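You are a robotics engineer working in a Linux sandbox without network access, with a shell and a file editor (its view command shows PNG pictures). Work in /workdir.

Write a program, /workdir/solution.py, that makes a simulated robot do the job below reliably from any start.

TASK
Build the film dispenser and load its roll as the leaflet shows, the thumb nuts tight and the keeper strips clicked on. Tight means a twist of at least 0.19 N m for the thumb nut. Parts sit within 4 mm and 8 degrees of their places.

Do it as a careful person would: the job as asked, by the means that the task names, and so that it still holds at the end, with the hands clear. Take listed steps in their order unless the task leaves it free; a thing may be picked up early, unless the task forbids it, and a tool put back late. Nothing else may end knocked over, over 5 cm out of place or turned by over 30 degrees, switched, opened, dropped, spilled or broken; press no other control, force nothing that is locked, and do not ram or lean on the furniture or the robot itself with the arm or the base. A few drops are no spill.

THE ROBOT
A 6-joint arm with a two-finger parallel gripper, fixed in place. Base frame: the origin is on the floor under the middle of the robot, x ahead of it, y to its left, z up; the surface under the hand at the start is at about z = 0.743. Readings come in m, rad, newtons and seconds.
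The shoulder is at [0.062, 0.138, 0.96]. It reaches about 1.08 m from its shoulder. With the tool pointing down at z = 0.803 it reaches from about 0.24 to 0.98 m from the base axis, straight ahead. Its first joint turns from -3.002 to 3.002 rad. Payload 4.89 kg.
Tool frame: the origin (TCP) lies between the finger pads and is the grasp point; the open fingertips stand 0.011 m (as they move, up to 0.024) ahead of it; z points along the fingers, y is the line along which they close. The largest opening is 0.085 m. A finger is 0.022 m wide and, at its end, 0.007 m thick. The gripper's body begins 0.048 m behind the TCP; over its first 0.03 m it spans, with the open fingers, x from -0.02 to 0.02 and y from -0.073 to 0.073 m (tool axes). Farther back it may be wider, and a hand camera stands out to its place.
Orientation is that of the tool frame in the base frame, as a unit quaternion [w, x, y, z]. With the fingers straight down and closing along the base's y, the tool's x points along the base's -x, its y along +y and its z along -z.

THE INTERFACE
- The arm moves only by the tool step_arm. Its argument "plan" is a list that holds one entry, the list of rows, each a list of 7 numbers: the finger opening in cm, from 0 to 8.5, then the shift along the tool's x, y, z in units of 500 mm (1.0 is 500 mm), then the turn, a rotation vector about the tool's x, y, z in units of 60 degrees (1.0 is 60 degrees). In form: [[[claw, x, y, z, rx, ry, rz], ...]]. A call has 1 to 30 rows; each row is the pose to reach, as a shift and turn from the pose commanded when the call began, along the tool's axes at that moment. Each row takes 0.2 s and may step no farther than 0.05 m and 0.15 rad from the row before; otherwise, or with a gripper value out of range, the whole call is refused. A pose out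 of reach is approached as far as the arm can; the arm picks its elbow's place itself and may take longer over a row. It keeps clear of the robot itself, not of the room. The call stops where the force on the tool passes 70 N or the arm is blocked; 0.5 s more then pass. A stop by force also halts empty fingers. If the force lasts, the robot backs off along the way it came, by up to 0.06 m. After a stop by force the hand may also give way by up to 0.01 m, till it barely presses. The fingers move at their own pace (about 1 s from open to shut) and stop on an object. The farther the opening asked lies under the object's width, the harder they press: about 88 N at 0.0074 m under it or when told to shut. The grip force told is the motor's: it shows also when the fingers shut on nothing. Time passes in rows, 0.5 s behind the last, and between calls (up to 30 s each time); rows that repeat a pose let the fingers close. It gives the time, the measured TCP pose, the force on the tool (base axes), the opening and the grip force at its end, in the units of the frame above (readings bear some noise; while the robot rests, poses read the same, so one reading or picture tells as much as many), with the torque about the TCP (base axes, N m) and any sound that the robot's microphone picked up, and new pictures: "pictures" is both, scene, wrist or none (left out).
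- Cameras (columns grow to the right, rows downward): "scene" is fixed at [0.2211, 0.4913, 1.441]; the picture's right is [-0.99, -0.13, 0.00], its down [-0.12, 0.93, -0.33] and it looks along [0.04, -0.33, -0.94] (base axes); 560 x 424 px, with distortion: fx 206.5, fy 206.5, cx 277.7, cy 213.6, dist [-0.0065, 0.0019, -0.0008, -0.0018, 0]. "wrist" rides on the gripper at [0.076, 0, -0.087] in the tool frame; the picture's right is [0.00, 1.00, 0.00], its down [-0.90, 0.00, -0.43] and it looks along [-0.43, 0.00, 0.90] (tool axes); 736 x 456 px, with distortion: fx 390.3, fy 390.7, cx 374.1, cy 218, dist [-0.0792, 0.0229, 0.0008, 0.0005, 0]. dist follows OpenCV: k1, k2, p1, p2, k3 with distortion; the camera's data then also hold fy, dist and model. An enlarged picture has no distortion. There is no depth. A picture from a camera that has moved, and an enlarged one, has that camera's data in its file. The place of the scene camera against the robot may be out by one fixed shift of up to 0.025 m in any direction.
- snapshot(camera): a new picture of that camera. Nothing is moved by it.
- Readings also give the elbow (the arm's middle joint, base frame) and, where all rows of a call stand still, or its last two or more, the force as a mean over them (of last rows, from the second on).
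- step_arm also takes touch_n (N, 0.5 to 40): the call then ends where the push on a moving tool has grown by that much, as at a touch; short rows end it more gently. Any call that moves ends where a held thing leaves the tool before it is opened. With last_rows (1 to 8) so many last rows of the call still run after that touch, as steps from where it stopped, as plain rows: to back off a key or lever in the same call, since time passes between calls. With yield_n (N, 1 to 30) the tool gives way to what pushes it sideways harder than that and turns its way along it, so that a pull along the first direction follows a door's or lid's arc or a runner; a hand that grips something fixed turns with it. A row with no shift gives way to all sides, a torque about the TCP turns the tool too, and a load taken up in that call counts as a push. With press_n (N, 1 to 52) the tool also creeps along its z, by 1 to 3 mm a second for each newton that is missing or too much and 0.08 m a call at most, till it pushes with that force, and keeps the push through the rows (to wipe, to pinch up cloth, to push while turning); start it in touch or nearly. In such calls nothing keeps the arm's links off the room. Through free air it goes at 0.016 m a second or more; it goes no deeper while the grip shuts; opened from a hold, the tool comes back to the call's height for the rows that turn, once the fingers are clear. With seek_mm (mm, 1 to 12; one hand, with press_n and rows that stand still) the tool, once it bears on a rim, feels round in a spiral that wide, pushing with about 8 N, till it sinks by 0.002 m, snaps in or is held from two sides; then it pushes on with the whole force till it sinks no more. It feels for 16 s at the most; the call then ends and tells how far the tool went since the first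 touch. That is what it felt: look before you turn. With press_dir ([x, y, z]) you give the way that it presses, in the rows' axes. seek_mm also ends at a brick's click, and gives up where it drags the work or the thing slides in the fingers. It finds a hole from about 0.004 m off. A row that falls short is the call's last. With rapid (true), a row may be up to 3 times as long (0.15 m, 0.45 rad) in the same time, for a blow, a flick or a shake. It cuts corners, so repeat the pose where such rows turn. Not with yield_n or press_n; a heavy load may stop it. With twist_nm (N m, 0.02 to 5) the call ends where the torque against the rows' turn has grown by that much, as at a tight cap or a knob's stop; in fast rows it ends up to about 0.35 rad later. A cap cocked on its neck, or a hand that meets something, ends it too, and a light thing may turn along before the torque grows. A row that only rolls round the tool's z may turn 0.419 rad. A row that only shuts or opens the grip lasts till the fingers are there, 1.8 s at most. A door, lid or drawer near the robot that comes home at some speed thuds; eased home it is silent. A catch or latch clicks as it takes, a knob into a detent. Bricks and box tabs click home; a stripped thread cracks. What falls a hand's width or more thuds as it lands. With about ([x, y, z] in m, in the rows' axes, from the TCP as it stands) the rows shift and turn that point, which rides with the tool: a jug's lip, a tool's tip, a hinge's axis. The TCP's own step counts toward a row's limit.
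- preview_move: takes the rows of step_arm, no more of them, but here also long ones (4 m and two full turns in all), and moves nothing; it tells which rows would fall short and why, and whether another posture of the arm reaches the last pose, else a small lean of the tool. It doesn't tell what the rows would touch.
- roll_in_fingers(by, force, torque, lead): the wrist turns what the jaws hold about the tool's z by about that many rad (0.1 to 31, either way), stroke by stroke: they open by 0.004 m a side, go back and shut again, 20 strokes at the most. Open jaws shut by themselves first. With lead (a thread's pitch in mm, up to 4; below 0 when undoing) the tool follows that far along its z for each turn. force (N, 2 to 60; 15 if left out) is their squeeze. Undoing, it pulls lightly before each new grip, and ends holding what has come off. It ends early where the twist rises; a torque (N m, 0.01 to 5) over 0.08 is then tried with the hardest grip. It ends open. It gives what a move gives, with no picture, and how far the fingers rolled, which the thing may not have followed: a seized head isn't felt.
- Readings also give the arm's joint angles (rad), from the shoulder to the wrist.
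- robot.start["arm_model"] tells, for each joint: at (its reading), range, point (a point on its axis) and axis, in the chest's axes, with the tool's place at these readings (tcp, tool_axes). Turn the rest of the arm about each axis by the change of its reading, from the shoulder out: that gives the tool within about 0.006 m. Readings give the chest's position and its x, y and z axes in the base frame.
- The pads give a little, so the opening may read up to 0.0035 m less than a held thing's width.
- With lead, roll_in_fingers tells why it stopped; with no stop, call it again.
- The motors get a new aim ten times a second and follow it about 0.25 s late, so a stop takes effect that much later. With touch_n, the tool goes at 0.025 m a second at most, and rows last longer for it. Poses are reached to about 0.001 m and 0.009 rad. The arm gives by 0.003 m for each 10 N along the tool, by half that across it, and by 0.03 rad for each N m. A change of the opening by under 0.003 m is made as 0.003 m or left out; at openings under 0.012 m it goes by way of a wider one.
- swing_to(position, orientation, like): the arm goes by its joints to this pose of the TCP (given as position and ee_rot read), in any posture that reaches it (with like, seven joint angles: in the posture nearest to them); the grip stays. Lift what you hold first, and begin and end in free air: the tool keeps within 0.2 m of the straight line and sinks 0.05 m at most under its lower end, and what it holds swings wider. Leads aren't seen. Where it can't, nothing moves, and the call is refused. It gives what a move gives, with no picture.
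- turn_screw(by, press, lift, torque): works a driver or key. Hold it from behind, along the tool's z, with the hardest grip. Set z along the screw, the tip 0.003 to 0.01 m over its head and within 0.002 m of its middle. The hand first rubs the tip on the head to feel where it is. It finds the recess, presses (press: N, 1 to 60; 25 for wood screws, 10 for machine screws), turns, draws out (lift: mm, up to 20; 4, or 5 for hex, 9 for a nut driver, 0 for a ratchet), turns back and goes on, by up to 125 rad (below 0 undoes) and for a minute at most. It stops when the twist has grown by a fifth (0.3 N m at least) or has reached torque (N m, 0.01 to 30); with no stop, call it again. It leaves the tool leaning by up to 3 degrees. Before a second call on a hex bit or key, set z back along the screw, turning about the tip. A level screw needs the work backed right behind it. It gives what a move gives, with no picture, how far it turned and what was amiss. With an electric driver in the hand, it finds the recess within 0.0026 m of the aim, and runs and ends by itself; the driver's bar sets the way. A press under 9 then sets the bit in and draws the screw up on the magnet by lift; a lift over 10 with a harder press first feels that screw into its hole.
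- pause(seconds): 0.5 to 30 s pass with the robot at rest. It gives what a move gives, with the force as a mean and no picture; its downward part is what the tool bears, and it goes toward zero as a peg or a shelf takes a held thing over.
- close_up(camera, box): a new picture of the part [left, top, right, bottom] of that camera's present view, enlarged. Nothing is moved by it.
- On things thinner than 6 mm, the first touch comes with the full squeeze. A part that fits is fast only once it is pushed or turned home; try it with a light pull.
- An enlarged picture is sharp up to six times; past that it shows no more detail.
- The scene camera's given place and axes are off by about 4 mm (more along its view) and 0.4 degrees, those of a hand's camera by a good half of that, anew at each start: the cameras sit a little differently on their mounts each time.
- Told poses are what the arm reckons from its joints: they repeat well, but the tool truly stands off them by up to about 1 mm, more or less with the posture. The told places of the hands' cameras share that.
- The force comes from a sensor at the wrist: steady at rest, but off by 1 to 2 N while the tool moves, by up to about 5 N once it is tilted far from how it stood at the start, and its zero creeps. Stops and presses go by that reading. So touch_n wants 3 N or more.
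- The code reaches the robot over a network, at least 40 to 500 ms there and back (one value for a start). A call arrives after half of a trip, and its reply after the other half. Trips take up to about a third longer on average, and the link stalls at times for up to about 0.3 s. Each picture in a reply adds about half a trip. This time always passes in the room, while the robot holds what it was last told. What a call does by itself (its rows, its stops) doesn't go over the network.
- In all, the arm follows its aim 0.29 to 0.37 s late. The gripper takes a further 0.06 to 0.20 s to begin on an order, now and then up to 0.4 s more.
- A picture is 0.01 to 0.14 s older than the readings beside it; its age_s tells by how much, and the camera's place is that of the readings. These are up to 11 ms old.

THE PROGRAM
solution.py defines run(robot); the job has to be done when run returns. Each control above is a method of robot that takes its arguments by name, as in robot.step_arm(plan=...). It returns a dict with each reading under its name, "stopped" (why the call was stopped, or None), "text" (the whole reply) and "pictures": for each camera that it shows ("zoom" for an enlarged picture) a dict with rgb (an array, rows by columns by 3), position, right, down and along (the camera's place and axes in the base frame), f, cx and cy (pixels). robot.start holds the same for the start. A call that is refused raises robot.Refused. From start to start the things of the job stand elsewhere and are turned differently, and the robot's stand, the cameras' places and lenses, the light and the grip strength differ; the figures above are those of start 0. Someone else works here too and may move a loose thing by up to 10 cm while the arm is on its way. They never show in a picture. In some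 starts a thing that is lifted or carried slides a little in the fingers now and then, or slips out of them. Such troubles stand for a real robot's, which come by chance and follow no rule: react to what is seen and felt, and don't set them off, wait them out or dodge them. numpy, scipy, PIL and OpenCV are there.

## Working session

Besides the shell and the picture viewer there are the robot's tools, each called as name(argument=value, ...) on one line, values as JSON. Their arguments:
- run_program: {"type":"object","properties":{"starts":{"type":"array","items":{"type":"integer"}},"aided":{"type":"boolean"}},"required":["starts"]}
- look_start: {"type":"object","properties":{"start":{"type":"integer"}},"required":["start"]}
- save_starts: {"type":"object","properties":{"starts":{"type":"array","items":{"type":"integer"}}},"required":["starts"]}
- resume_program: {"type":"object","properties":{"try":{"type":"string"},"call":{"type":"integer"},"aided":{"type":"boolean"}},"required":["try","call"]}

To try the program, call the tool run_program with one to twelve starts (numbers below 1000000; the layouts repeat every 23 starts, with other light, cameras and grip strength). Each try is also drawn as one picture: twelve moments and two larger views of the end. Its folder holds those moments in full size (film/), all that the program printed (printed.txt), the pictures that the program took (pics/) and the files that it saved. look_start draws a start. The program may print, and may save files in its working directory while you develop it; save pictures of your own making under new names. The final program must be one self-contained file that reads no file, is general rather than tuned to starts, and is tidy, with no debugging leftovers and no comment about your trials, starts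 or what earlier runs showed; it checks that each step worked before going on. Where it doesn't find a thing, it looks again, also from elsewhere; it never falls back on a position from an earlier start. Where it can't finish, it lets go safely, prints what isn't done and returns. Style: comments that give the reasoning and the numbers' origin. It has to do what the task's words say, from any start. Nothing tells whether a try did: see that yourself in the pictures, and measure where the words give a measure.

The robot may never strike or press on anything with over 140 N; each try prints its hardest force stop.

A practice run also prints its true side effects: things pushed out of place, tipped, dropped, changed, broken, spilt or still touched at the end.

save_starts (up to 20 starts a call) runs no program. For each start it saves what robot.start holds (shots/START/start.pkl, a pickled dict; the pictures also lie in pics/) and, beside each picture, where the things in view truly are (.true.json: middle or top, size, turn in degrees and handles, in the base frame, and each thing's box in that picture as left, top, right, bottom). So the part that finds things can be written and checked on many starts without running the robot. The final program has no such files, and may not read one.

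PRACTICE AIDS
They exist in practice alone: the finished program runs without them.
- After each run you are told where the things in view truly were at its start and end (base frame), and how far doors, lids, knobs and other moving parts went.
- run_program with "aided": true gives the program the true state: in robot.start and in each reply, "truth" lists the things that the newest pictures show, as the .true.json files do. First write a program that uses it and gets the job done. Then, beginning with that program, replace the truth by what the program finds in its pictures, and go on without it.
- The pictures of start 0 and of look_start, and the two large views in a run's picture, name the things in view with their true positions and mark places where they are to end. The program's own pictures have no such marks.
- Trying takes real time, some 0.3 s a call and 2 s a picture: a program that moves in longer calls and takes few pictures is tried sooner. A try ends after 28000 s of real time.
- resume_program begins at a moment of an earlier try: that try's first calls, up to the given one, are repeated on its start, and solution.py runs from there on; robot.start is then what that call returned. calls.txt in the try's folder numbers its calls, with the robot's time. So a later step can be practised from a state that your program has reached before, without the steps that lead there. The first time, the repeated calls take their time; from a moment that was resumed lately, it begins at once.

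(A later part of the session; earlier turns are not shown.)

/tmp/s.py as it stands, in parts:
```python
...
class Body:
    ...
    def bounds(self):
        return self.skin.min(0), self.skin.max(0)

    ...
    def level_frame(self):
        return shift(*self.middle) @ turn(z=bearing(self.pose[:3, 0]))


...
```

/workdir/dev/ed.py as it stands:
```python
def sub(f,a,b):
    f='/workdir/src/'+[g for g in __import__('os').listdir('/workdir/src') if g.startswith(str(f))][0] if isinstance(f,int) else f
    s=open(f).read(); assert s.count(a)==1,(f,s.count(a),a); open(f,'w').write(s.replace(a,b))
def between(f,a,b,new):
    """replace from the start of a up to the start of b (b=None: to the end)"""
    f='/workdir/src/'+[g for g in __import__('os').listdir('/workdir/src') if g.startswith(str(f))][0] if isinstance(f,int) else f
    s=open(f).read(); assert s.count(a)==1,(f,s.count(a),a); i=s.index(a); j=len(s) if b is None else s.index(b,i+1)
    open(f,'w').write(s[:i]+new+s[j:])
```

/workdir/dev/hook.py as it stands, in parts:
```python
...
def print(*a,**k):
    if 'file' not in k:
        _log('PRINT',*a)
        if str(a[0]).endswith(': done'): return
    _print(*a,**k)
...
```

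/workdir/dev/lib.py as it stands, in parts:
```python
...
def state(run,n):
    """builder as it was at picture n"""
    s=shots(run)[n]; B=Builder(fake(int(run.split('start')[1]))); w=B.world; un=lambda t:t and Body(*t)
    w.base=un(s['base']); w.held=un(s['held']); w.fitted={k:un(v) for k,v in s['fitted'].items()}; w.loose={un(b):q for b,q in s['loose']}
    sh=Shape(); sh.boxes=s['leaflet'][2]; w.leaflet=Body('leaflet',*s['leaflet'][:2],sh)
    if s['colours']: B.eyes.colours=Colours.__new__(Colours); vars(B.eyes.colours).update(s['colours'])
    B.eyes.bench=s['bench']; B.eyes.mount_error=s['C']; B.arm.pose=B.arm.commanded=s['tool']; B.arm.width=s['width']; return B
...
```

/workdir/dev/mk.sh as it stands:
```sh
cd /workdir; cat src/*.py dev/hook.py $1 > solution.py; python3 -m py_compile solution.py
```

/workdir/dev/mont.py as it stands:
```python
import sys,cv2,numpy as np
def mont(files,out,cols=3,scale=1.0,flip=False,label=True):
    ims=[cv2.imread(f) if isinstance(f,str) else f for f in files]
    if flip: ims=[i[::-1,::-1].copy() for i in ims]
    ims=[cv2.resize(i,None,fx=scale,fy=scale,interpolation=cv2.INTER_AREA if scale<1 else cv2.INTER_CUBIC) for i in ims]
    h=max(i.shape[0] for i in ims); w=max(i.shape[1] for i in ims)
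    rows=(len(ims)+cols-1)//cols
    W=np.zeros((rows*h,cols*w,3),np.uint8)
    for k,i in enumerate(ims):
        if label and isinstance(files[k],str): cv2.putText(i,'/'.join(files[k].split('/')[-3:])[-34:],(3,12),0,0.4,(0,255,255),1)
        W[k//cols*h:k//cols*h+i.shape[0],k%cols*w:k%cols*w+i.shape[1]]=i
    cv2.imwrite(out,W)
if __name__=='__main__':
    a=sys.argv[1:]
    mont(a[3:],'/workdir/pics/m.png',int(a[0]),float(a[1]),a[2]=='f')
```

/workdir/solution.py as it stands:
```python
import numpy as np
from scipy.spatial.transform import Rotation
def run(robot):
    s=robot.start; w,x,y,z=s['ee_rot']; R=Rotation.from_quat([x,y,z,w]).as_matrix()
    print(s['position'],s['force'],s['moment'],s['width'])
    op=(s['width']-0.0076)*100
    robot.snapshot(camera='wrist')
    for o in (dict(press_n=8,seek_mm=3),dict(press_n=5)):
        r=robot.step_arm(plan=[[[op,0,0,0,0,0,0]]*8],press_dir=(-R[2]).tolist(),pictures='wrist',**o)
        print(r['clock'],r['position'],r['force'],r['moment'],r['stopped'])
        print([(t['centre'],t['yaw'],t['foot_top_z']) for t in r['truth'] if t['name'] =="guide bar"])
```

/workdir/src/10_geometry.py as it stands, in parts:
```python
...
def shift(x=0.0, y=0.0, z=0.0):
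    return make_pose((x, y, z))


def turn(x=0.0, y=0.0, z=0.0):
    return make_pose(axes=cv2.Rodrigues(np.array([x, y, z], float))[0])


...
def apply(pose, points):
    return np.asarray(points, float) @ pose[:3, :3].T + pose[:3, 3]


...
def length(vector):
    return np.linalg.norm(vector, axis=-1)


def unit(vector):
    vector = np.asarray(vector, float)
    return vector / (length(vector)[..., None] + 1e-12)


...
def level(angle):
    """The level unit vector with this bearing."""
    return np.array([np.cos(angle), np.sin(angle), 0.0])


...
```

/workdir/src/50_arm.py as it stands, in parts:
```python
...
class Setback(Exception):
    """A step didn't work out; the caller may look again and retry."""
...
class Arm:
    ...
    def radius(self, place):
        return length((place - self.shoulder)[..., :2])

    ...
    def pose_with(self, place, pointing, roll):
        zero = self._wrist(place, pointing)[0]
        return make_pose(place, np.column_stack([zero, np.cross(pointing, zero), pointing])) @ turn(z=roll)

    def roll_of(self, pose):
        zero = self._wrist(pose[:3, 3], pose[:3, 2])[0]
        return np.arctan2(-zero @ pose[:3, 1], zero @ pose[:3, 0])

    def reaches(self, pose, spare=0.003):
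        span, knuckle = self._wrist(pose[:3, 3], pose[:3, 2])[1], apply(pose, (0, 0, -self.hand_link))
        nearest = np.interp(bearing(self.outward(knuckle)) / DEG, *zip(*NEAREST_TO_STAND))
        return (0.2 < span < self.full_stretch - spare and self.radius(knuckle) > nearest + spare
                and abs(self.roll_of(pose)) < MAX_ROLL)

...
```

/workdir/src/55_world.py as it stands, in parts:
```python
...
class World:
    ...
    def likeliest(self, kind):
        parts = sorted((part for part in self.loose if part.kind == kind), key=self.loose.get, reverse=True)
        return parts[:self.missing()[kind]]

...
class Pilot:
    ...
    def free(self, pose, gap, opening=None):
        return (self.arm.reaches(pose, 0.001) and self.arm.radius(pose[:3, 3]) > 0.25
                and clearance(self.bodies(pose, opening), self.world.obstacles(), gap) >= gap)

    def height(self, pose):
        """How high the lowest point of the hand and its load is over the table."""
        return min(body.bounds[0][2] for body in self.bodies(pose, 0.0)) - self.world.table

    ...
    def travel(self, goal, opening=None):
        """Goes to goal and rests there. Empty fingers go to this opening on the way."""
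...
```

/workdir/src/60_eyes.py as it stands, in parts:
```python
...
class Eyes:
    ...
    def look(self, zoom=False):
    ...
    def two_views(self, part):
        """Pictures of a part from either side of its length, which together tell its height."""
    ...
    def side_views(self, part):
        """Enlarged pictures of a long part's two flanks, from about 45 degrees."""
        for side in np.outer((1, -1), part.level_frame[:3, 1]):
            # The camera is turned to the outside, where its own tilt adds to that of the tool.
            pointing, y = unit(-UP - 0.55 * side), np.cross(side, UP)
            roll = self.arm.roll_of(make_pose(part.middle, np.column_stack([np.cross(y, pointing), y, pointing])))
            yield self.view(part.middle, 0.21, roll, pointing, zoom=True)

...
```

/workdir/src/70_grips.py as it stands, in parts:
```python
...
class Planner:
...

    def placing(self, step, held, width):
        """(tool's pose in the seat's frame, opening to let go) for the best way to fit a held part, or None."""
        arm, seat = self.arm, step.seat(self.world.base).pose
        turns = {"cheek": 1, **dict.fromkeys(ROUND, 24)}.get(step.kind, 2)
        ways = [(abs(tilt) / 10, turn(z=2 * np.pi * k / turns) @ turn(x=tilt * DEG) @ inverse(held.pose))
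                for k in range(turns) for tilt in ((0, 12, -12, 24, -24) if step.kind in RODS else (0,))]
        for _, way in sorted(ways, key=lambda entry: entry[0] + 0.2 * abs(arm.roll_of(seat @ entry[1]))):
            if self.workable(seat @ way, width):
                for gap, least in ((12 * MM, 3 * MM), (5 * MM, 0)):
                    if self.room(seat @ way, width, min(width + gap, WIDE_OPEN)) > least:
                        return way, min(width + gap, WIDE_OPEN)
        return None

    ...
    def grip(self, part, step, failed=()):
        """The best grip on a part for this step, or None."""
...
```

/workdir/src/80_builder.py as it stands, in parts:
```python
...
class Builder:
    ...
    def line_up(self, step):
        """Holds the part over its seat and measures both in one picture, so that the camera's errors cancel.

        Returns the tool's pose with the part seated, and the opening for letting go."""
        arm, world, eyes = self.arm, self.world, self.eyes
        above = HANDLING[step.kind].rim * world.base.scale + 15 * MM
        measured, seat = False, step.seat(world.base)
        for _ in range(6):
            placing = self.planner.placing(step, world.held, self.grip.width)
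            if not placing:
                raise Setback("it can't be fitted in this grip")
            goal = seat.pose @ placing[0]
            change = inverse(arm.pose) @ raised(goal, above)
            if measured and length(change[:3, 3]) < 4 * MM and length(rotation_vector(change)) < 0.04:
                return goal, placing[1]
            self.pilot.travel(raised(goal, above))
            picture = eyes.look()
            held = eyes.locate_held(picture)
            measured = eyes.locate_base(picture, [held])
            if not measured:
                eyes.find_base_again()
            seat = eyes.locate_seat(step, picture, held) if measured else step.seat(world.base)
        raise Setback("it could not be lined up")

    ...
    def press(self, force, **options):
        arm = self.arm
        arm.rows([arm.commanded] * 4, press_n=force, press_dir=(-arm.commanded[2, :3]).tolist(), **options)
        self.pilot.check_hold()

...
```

resume_program(try="043_start314", call=596, aided=true)

```text
start 314: the program ran to its end; ended at 1340 s after 3 calls; force stops 0; side effects: fd bar is still touched; picture: runs/045_start314/film.png
truly, at the start (base frame, m): dispenser base middle [0.574, 0.412, 0.755], turned -44.0 degrees; side cheek middle [0.453, 0.63, 0.762], turned 126.0 degrees; side cheek middle [0.331, 0.759, 0.762], turned 167.0 degrees; cradle roller middle [0.793, 0.218, 0.762], turned -47.0 degrees; guide bar middle [0.636, 0.157, 0.746], turned -41.0 degrees; cradle roller middle [0.834, 0.257, 0.762], turned -47.0 degrees; guide bar middle [0.765, 0.132, 0.756], turned 121.0 degrees; narrow film roll middle [1.004, 0.268, 0.762], turned 100.0 degrees; dish post middle [0.233, 0.549, 0.758], turned 2.0 degrees;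 cup dish middle [0.231, 0.651, 0.751], turned -54.0 degrees; thumb nut middle [0.643, 0.566, 0.748], turned 10.0 degrees; thumb nut middle [0.325, 0.567, 0.748], turned -50.0 degrees; thumb nut middle [0.434, 0.728, 0.748], turned 67.0 degrees; thumb nut middle [0.275, 0.464, 0.748], turned -3.0 degrees; keeper strip middle [0.455, 0.297, 0.746], turned -107.0 degrees; keeper strip middle [0.597, 0.143, 0.746], turned 44.0 degrees
truly, at the end (base frame, m): dispenser base middle [0.576, 0.412, 0.755], turned -44.0 degrees; side cheek middle [0.517, 0.524, 0.773], turned 136.0 degrees; side cheek middle [0.69, 0.357, 0.773], turned -45.0 degrees; cradle roller middle [0.618, 0.455, 0.776], turned -44.0 degrees; guide bar middle [0.567, 0.402, 0.782], turned 136.0 degrees; cradle roller middle [0.59, 0.425, 0.776], turned -44.0 degrees; guide bar middle [0.641, 0.478, 0.782], turned 136.0 degrees; narrow film roll middle [1.004, 0.268, 0.762], turned 100.0 degrees; dish post middle [0.233, 0.549, 0.758], turned 2.0 degrees; cup dish middle [0.231, 0.651, 0.751], turned -54.0 degrees; thumb nut middle [0.529, 0.559, 0.764], turned 103.0 degrees; thumb nut middle [0.482, 0.509, 0.764], turned 76.0 degrees; keeper strip middle [0.455, 0.297, 0.746], turned -107.0 degrees; keeper strip middle [0.597, 0.143, 0.746], turned 44.0 degrees; roller rest middle [0.807, 0.231, 0.747], turned -47.0 degrees; leaflet middle [0.725, 0.721, 0.878], turned -41.0 degrees
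[0.5495, 0.42, 0.8199] [-0.1, 1.0, -1.5] [-0.09, -0.01, 0.04] 0.0129
1337.2 [0.549, 0.4183, 0.8034] [0.6, 7.1, 7.8] [-0.1, -0.04, 0.3] None
[([0.567, 0.402, 0.782], 136.0, [0.776, 0.789]), ([0.641, 0.478, 0.782], 136.0, [0.776, 0.789])]
1339.9 [0.549, 0.4183, 0.8034] [1.3, 5.6, 3.3] [-0.24, -0.09, 0.06] None
[([0.567, 0.402, 0.782], 136.0, [0.776, 0.789]), ([0.641, 0.478, 0.782], 136.0, [0.776, 0.789])]
```

resume_program(try="043_start321", call=515, aided=true)

```text
start 321: the program ran to its end; ended at 1324 s after 3 calls; force stops 0; side effects: fd bar is still touched; picture: runs/046_start321/film.png
truly, at the start (base frame, m): dispenser base middle [0.62, 0.316, 0.753], turned -55.0 degrees; side cheek middle [0.434, 0.494, 0.76], turned 134.0 degrees; side cheek middle [0.453, 0.684, 0.76], turned -26.0 degrees; cradle roller middle [0.657, 0.017, 0.749], turned -39.0 degrees; guide bar middle [0.748, 0.024, 0.755], turned -43.0 degrees; cradle roller middle [0.864, 0.149, 0.76], turned -43.0 degrees; guide bar middle [0.783, 0.061, 0.755], turned -43.0 degrees; narrow film roll middle [0.944, 0.244, 0.764], turned -121.0 degrees; dish post middle [0.353, 0.385, 0.756], turned 161.0 degrees; cup dish middle [0.198, 0.534, 0.75], turned -119.0 degrees; thumb nut middle [0.248, 0.448, 0.747], turned -113.0 degrees; thumb nut middle [0.314, 0.438, 0.747], turned -170.0 degrees; thumb nut middle [0.281, 0.728, 0.747], turned -122.0 degrees; thumb nut middle [0.364, 0.598, 0.747], turned -167.0 degrees; keeper strip middle [0.396, 0.268, 0.744], turned 46.0 degrees; keeper strip middle [0.584, 0.119, 0.744], turned 44.0 degrees
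truly, at the end (base frame, m): dispenser base middle [0.617, 0.313, 0.753], turned -54.0 degrees; side cheek middle [0.579, 0.431, 0.771], turned 126.0 degrees; side cheek middle [0.717, 0.24, 0.771], turned -55.0 degrees; cradle roller middle [0.665, 0.348, 0.774], turned -54.0 degrees; guide bar middle [0.606, 0.304, 0.78], turned -54.0 degrees; cradle roller middle [0.631, 0.324, 0.774], turned -54.0 degrees; guide bar middle [0.691, 0.366, 0.78], turned -55.0 degrees; narrow film roll middle [0.944, 0.244, 0.764], turned -121.0 degrees; dish post middle [0.353, 0.385, 0.756], turned 161.0 degrees; cup dish middle [0.198, 0.534, 0.75], turned -119.0 degrees; thumb nut middle [0.598, 0.462, 0.762], turned 12.0 degrees; thumb nut middle [0.544, 0.424, 0.762], turned 43.0 degrees; keeper strip middle [0.396, 0.268, 0.744], turned 46.0 degrees; keeper strip middle [0.584, 0.119, 0.744], turned 44.0 degrees; leaflet middle [0.786, 0.582, 0.878], turned -45.0 degrees; roller rest middle [0.837, 0.119, 0.745], turned -43.0 degrees
[0.5959, 0.3271, 0.8129] [0.8, -0.6, -1.3] [0.11, 0.12, -0.02] 0.0125
1320.7 [0.5923, 0.3228, 0.8] [0.5, 1.8, 9.0] [0.08, 0.11, -0.42] None
[([0.606, 0.304, 0.78], -54.0, [0.771, 0.788]), ([0.691, 0.366, 0.78], -55.0, [0.774, 0.786])]
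1323.8 [0.5923, 0.3229, 0.8] [1.6, 2.0, 4.5] [0.09, 0.07, -0.33] None
[([0.606, 0.304, 0.78], -54.0, [0.771, 0.788]), ([0.691, 0.366, 0.78], -55.0, [0.774, 0.786])]
```

```bash
cd /workdir; cat > /tmp/e.py <<'E'
exec(open('/workdir/dev/ed.py').read())
between(60,'    def view(self, target','    # ---- The base ----','''    def viewpoint(self, target, distance, roll=0.0, pointing=-UP):
        """The tool's pose for a picture of target. Where it has to, it leans or stays farther off.

        Leaning outward or inward adds to the arm's reach; leaning to the right keeps the arm off its mast."""
        arm, outward = self.arm, self.arm.outward(target)
        leans = (0, 0.1, -0.1, 0.2, -0.2, 0.3, -0.3, 0.4, 0.5, 0.6, 0.7, 0.8)
        for right, farther, lean in itertools.product((0, 0.2, 0.4, 0.7), (0, 0.04, 0.08, 0.14, 0.2), leans):
            along, place = unit(pointing + lean * outward + right * np.cross(outward, UP)), np.array(target, float)
            for _ in range(3):
                pose = arm.pose_with(place, along, np.clip(roll, -2.7, 2.7))
                place += target - apply(pose @ self.mount, self.AIM * (distance + farther))
                place += max(0.0, 0.3 - arm.radius(place)) * arm.outward(place)
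            if arm.reaches(pose, 0.01) and self.pilot.free(pose, 20 * MM, WIDE_OPEN):
                return pose
        raise Setback("no place to look from")

    def look_from(self, pose, zoom=False):
        self.pilot.travel(pose, WIDE_OPEN)
        return self.look(zoom)

    def view(self, target, distance, roll=0.0, pointing=-UP, zoom=False):
        return self.look_from(self.viewpoint(target, distance, roll, pointing), zoom)

''')
between(60,'    def two_views(self, part):','    def side_views(','''    def two_views(self, part):
        """Pictures of a part from either side of its length, 30 degrees apart, which together tell its height."""
        distance = 0.21 + 0.5 * length((part.bounds[1] - part.bounds[0])[:2])
        outward = self.arm.outward(part.middle)
        across = part.level_frame[:3, 1] if part.kind not in ROUND else np.cross(UP, outward)
        # The second view is reckoned from the first, so the side with less room has to come first.
        pairs = []
        for side in sorted((across, -across), key=lambda side: -side @ outward):
            with contextlib.suppress(Setback):
                first = self.viewpoint(part.middle, distance, 0, unit(-UP - 0.3 * side))
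                second = self.viewpoint(part.middle, distance, 0, unit(first[:3, 2] + 0.57 * side))
                pairs.append((min((second - first)[:3, 2] @ side, 0.35), first, second))
        if not pairs:
            raise Setback(f"the {part.kind} can't be looked at")
        return [self.look_from(pose) for pose in max(pairs, key=lambda pair: pair[0])[1:]]

''')
between(80,'''        if step.kind in RODS:
            # A rod droops''','''        if step.kind in ("post", "dish"):''','''        found = how.rest * scale + min(6 * MM, 0.55 * (how.rim - how.rest) * scale)
        # A rod droops in the fingers, so its far end touches down up to 3 mm early.
        if short > found + 3 * MM * (step.kind in RODS):
            self.press(8, seek_mm=3)
        elif step.kind in RODS:
            return True
''')
E
python3 /tmp/e.py; sed -n '/def seat(self, step, goal/,/def screw_down/p' src/80_builder.py
cat > /tmp/a.py <<'E'
exec(open('/workdir/dev/lib.py').read())
run='043_start312'; B=state(run,514); w=B.world; arm=B.arm; E=B.eyes
E.look_from=lambda pose,zoom=False:pose
r=min(w.likeliest('roller'),key=lambda p:p.place[0]); step=[s for s in STEPS if s.name=='rear roller'][0]
del w.loose[r]
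for b in (-70,-75,-80,-84):
  for rad in (0.5,0.7,0.9):
    for a in (0,0.8,1.57):
        p=r.at(shift(*(arm.shoulder+rad*level(b*DEG))[:2],r.place[2])@turn(z=b*DEG+a)); t=time.time()
        try: v=E.two_views(p); s='%.2f'%length((v[0]-v[1])[:3,2])+' leans %s'%np.round(np.arccos([-x[2,2] for x in v])/DEG)
        except Setback as e: s=str(e)
        t=time.time()-t; g=B.planner.grip(p,step)
        print(b,rad,a,s,'t %.1f'%t,g and (round(g.cost,1),g.fits))
E
python3 /tmp/a.py
```

```text
    def seat(self, step, goal, short):
        """Brings a part home from where it has touched down. Returns whether it went in."""
        arm, how, scale = self.arm, HANDLING[step.kind], self.world.base.scale
        if step.kind == "keeper":
            for force in (12, 26, 40, HARDEST_PRESS):
                self.press(force)
                if any("snap" in sound for sound in arm.sounds):
                    return True
            return False
        found = how.rest * scale + min(6 * MM, 0.55 * (how.rim - how.rest) * scale)
        # A rod droops in the fingers, so its far end touches down up to 3 mm early.
        if short > found + 3 * MM * (step.kind in RODS):
            self.press(8, seek_mm=3)
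        elif step.kind in RODS:
            return True
        if step.kind in ("post", "dish"):
            self.press(14)
        return arm.place[2] - goal[2, 3] < found

    def screw_down(self, step):
-70 0.5 0 0.53 leans [ 5. 26.] t 0.0 (np.float64(0.0), True)
-70 0.5 0.8 0.58 leans [21. 14.] t 0.0 (np.float64(0.2), True)
-70 0.5 1.57 0.57 leans [17. 16.] t 0.0 (np.float64(0.2), True)
-70 0.7 0 0.63 leans [17. 23.] t 0.0 (np.float64(0.0), True)
-70 0.7 0.8 0.57 leans [17. 16.] t 0.0 (np.float64(0.2), True)
-70 0.7 1.57 0.57 leans [17. 16.] t 0.0 (np.float64(0.2), True)
-70 0.9 0 0.53 leans [ 8. 26.] t 0.0 (np.float64(0.0), True)
-70 0.9 0.8 0.53 leans [13. 29.] t 0.0 (np.float64(0.1), True)
-70 0.9 1.57 0.48 leans [ 7. 35.] t 0.0 (np.float64(0.2), True)
-75 0.5 0 0.53 leans [23. 34.] t 0.1 (np.float64(0.0), True)
-75 0.5 0.8 0.55 leans [12. 24.] t 0.0 (np.float64(0.2), True)
-75 0.5 1.57 0.57 leans [17. 16.] t 0.0 (np.float64(0.2), True)
-75 0.7 0 0.53 leans [ 5. 26.] t 0.0 (np.float64(0.0), True)
-75 0.7 0.8 0.55 leans [12. 24.] t 0.0 (np.float64(0.2), True)
-75 0.7 1.57 0.57 leans [17. 16.] t 0.0 (np.float64(0.2), True)
-75 0.9 0 0.53 leans [ 8. 26.] t 0.0 (np.float64(0.0), True)
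-75 0.9 0.8 0.50 leans [ 6. 33.] t 0.0 (np.float64(0.1), True)
-75 0.9 1.57 0.48 leans [ 7. 35.] t 0.0 (np.float64(0.2), True)
-80 0.5 0 0.48 leans [ 7. 35.] t 0.1 (np.float64(0.7), True)
-80 0.5 0.8 0.38 leans [22. 36.] t 0.1 (np.float64(0.6), True)
-80 0.5 1.57 0.16 leans [18. 27.] t 0.0 (np.float64(0.2), True)
-80 0.7 0 0.48 leans [ 7. 35.] t 0.1 (np.float64(0.7), True)
-80 0.7 0.8 0.41 leans [32. 50.] t 0.1 (np.float64(0.8), True)
-80 0.7 1.57 0.43 leans [18. 43.] t 0.1 (np.float64(0.5), True)
-80 0.9 0 0.48 leans [ 9. 35.] t 0.1 (np.float64(0.7), True)
-80 0.9 0.8 0.46 leans [13. 39.] t 0.1 (np.float64(0.8), True)
-80 0.9 1.57 0.48 leans [13. 36.] t 0.1 (np.float64(0.5), True)
-84 0.5 0 0.48 leans [ 7. 35.] t 0.1 (np.float64(0.7), True)
-84 0.5 0.8 0.38 leans [22. 36.] t 0.1 (np.float64(1.0), True)
-84 0.5 1.57 0.29 leans [18. 30.] t 0.1 (np.float64(1.2), True)
-84 0.7 0 0.48 leans [18. 38.] t 0.1 (np.float64(1.4), True)
-84 0.7 0.8 0.51 leans [17. 33.] t 0.1 (np.float64(1.5), True)
-84 0.7 1.57 0.57 leans [20. 20.] t 0.1 (np.float64(1.2), True)
-84 0.9 0 0.49 leans [23. 40.] t 0.1 (np.float64(1.4), True)
-84 0.9 0.8 0.46 leans [13. 39.] t 0.1 (np.float64(1.7), True)
-84 0.9 1.57 0.48 leans [13. 36.] t 0.0 (np.float64(1.8), True)
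```

```bash
cd /workdir; cat > /tmp/e.py <<'E'
exec(open('/workdir/dev/ed.py').read())
between(80,'''        found = how.rest * scale + min''','''        if step.kind in ("post", "dish"):''','''        # A rod droops in the fingers, so its far end touches down early; on a slot's rim it stops 13 mm short.
        found = 8 * MM if step.kind in RODS else how.rest * scale + min(6 * MM, 0.55 * (how.rim - how.rest) * scale)
        if short > found:
            self.press(8, seek_mm=3)
''')
E
python3 /tmp/e.py; grep -B27 "could not be lined" runs/043_start314/log.txt | cut -c1-160 | grep -v locate_seat;  grep -B8 "not where it" runs/043_start317/log.txt | cut -c1-160
```

```text
[263 587s]  grip nut [434.3 728.  747.6] r 0.82 cost 0.0 fits 1 lean 0 roll -0.1 open+18 t 0.1
[266 593s]   fit last_look nut 0.87/0.99 n 84 [0.2 0.3 0.  0.  0.  0. ] err [ 0.5  0.3 -0.4] tilt 0 pic [266]
[269 599s]    step_arm {'touch_n': 6} [434.7 728.4 767.2] F [0.7 0.  0.3] Mz 0.03 w 0.043 0.0 []
[275 613s]   fit locate_held nut 0.82/0.92 n 73 [-0.7 -0.   1.1  0.3  9.8 -0. ] err [ 1.1  0.3 -1.8] tilt 0 pic [275]
[275 613s]   fit locate_held nut 0.82/0.90 n 73 [-1.  -0.   1.5  0.8 21.4 -0. ] err [ 1.3  0.3 -2.2] tilt 0 pic [275]
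[275 613s]   fit locate_base base 0.80/0.94 n 641 [-0.6 -0.5  0.   0.   0.  -1. ] err [-0.5 -0.9  1.7] tilt 0 pic [275]
[277 616s]   fit locate_held nut 0.81/0.88 n 74 [-0.3  0.5  0.4 -0.5  6.1 -0. ] err [ 1.   0.4 -2.2] tilt 1 pic [277]
[277 616s]   fit locate_held nut 0.81/0.89 n 74 [-0.3  0.5  0.5 -2.3 10.9 -0.1] err [ 1.   0.5 -2.3] tilt 1 pic [277]
[277 616s]   fit locate_base base 0.83/0.95 n 622 [-0.4  0.   0.   0.   0.  -0.9] err [-0.8 -0.6  1.7] tilt 0 pic [277]
[280 620s]   fit locate_held nut 0.84/0.92 n 74 [-0.3 -0.1 -0.3 -0.9  0.4  0. ] err [ 0.9  0.4 -1.7] tilt 1 pic [280]
[280 620s]   fit locate_held nut 0.80/0.92 n 74 [-0.3 -0.1 -0.3 -4.3 -8.   0.1] err [ 0.8  0.4 -1.6] tilt 1 pic [280]
[280 620s]   fit locate_base base 0.81/0.94 n 578 [-0.2  0.2  0.   0.   0.   0.6] err [-0.8 -0.4  1.7] tilt 0 pic [280]
[283 625s]   fit locate_held nut 0.76/0.84 n 74 [ 0.5  0.1  0.2 -0.2  2.  -0. ] err [ 1.6  0.1 -1.9] tilt 1 pic [283]
[283 625s]   fit locate_held nut 0.76/0.84 n 74 [ 0.5  0.1  0.1 -1.3  4.8  0. ] err [ 1.5  0.1 -1.9] tilt 1 pic [283]
[283 625s]   fit locate_base base 0.79/0.94 n 622 [ 0.3 -0.1  0.   0.   0.  -1.5] err [-0.7 -0.7  1.7] tilt 0 pic [283]
[286 629s]   fit locate_held nut 0.85/0.92 n 73 [-0.2 -0.3 -0.2  0.4  2.8  0. ] err [ 1.5  0.5 -1.8] tilt 2 pic [286]
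[286 629s]   fit locate_held nut 0.85/0.91 n 74 [-0.2 -0.3 -0.3  1.3  6.2  0. ] err [ 1.4  0.4 -1.8] tilt 2 pic [286]
[286 629s]   fit locate_base base 0.84/0.95 n 586 [-0.2  0.1  0.   0.   0.   2.8] err [-0.8 -0.5  1.7] tilt 0 pic [286]
[289 634s]   fit locate_held nut 0.82/0.88 n 74 [ 0.   0.1 -0.1 -1.1  0.1  0. ] err [ 1.2 -0.1 -1.9] tilt 2 pic [289]
[289 634s]   fit locate_held nut 0.84/0.88 n 74 [ 0.1  0.1 -0.1 -4.6  0.6  0.1] err [ 1.1 -0.1 -1.8] tilt 2 pic [289]
[289 634s]   fit locate_base base 0.80/0.95 n 624 [ 0.2 -0.2  0.   0.   0.  -1.7] err [-0.7 -0.8  1.7] tilt 0 pic [289]
[289 634s] PRINT rear right nut: it could not be lined up
[539 1199s]   fit sees_fitted bar 0.38/0.62 n 104 [ 1.4  0.  -0.1  0.   1.2  5.2] err [ 1.1 -1.9 -1.3] tilt 0 pic [539]
[539 1199s]  sees rear bar True
[539 1199s] PRINT rear bar: done
[539 1199s]  grip bar [985.5 311.6 741.6] r 0.98 None t 0.2
[545 1209s]   fit fit_closely bar 0.07/0.09 n 472 [-1.   0.9  0.3  0.  20.3  7.7] err [203.7 -93.8 -43.2] tilt 0 pic [542, 542]
[545 1209s]   ends bar 0.18/0.23 168 22.4 err [ 167.9 -153.8   17.6] tilt 0
[545 1209s]   fit fit_closely bar 0.30/0.33 n 636 [ 0.   0.   0.   0.  -0.8  2.4] err [ 167.8 -153.8   17.7] tilt 0 pic [542, 542]
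[545 1209s]   fit fit_closely bar 0.06/0.08 n 434 [ 0.  -0.4 -0.2  0.   0.  12.3] err [ 168.1 -153.5  -35. ] tilt 0 pic [542, 542]
[545 1209s] PRINT front bar: the bar is not where it seemed to be
```

```bash
cd /workdir; cat > /tmp/a.py <<'E'
exec(open('/workdir/dev/lib.py').read())
run='043_start314'
for n in (275,277,280,283,286,289):
    B=state(run,n); print(n,B.arm.roll_of(B.arm.pose),B.arm.place)
E
python3 /tmp/a.py; cat > /tmp/e.py <<'E'
exec(open('/workdir/dev/ed.py').read())
sub(70,'''    def placing(self, step, held, width):
        """(tool's pose in the seat's frame, opening to let go) for the best way to fit a held part, or None."""''','''    def placing(self, step, held, width, roll=0.0):
        """(tool's pose in the seat's frame, opening to let go) for the best way to fit a held part, or None.

        Ways that have the last joint near this roll are preferred."""''')
sub(70,'0.2 * abs(arm.roll_of(seat @ entry[1]))','0.2 * abs(arm.roll_of(seat @ entry[1]) - roll)')
sub(80,'placing = self.planner.placing(step, world.held, self.grip.width)','placing = self.planner.placing(step, world.held, self.grip.width, arm.roll_of(arm.pose) if measured else 0)')
E
python3 /tmp/e.py; grep -n '.\{121,\}' src/*.py; sh dev/mk.sh
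```

```text
275 0.055700118551448324 [0.724 0.372 0.815]
277 0.3266469466721143 [0.722 0.372 0.816]
280 -0.20753940064540888 [0.722 0.37  0.817]
283 0.3165921403432649 [0.722 0.371 0.816]
286 -0.20849014377995814 [0.722 0.37  0.816]
289 0.31980629638160935 [0.722 0.372 0.816]
```

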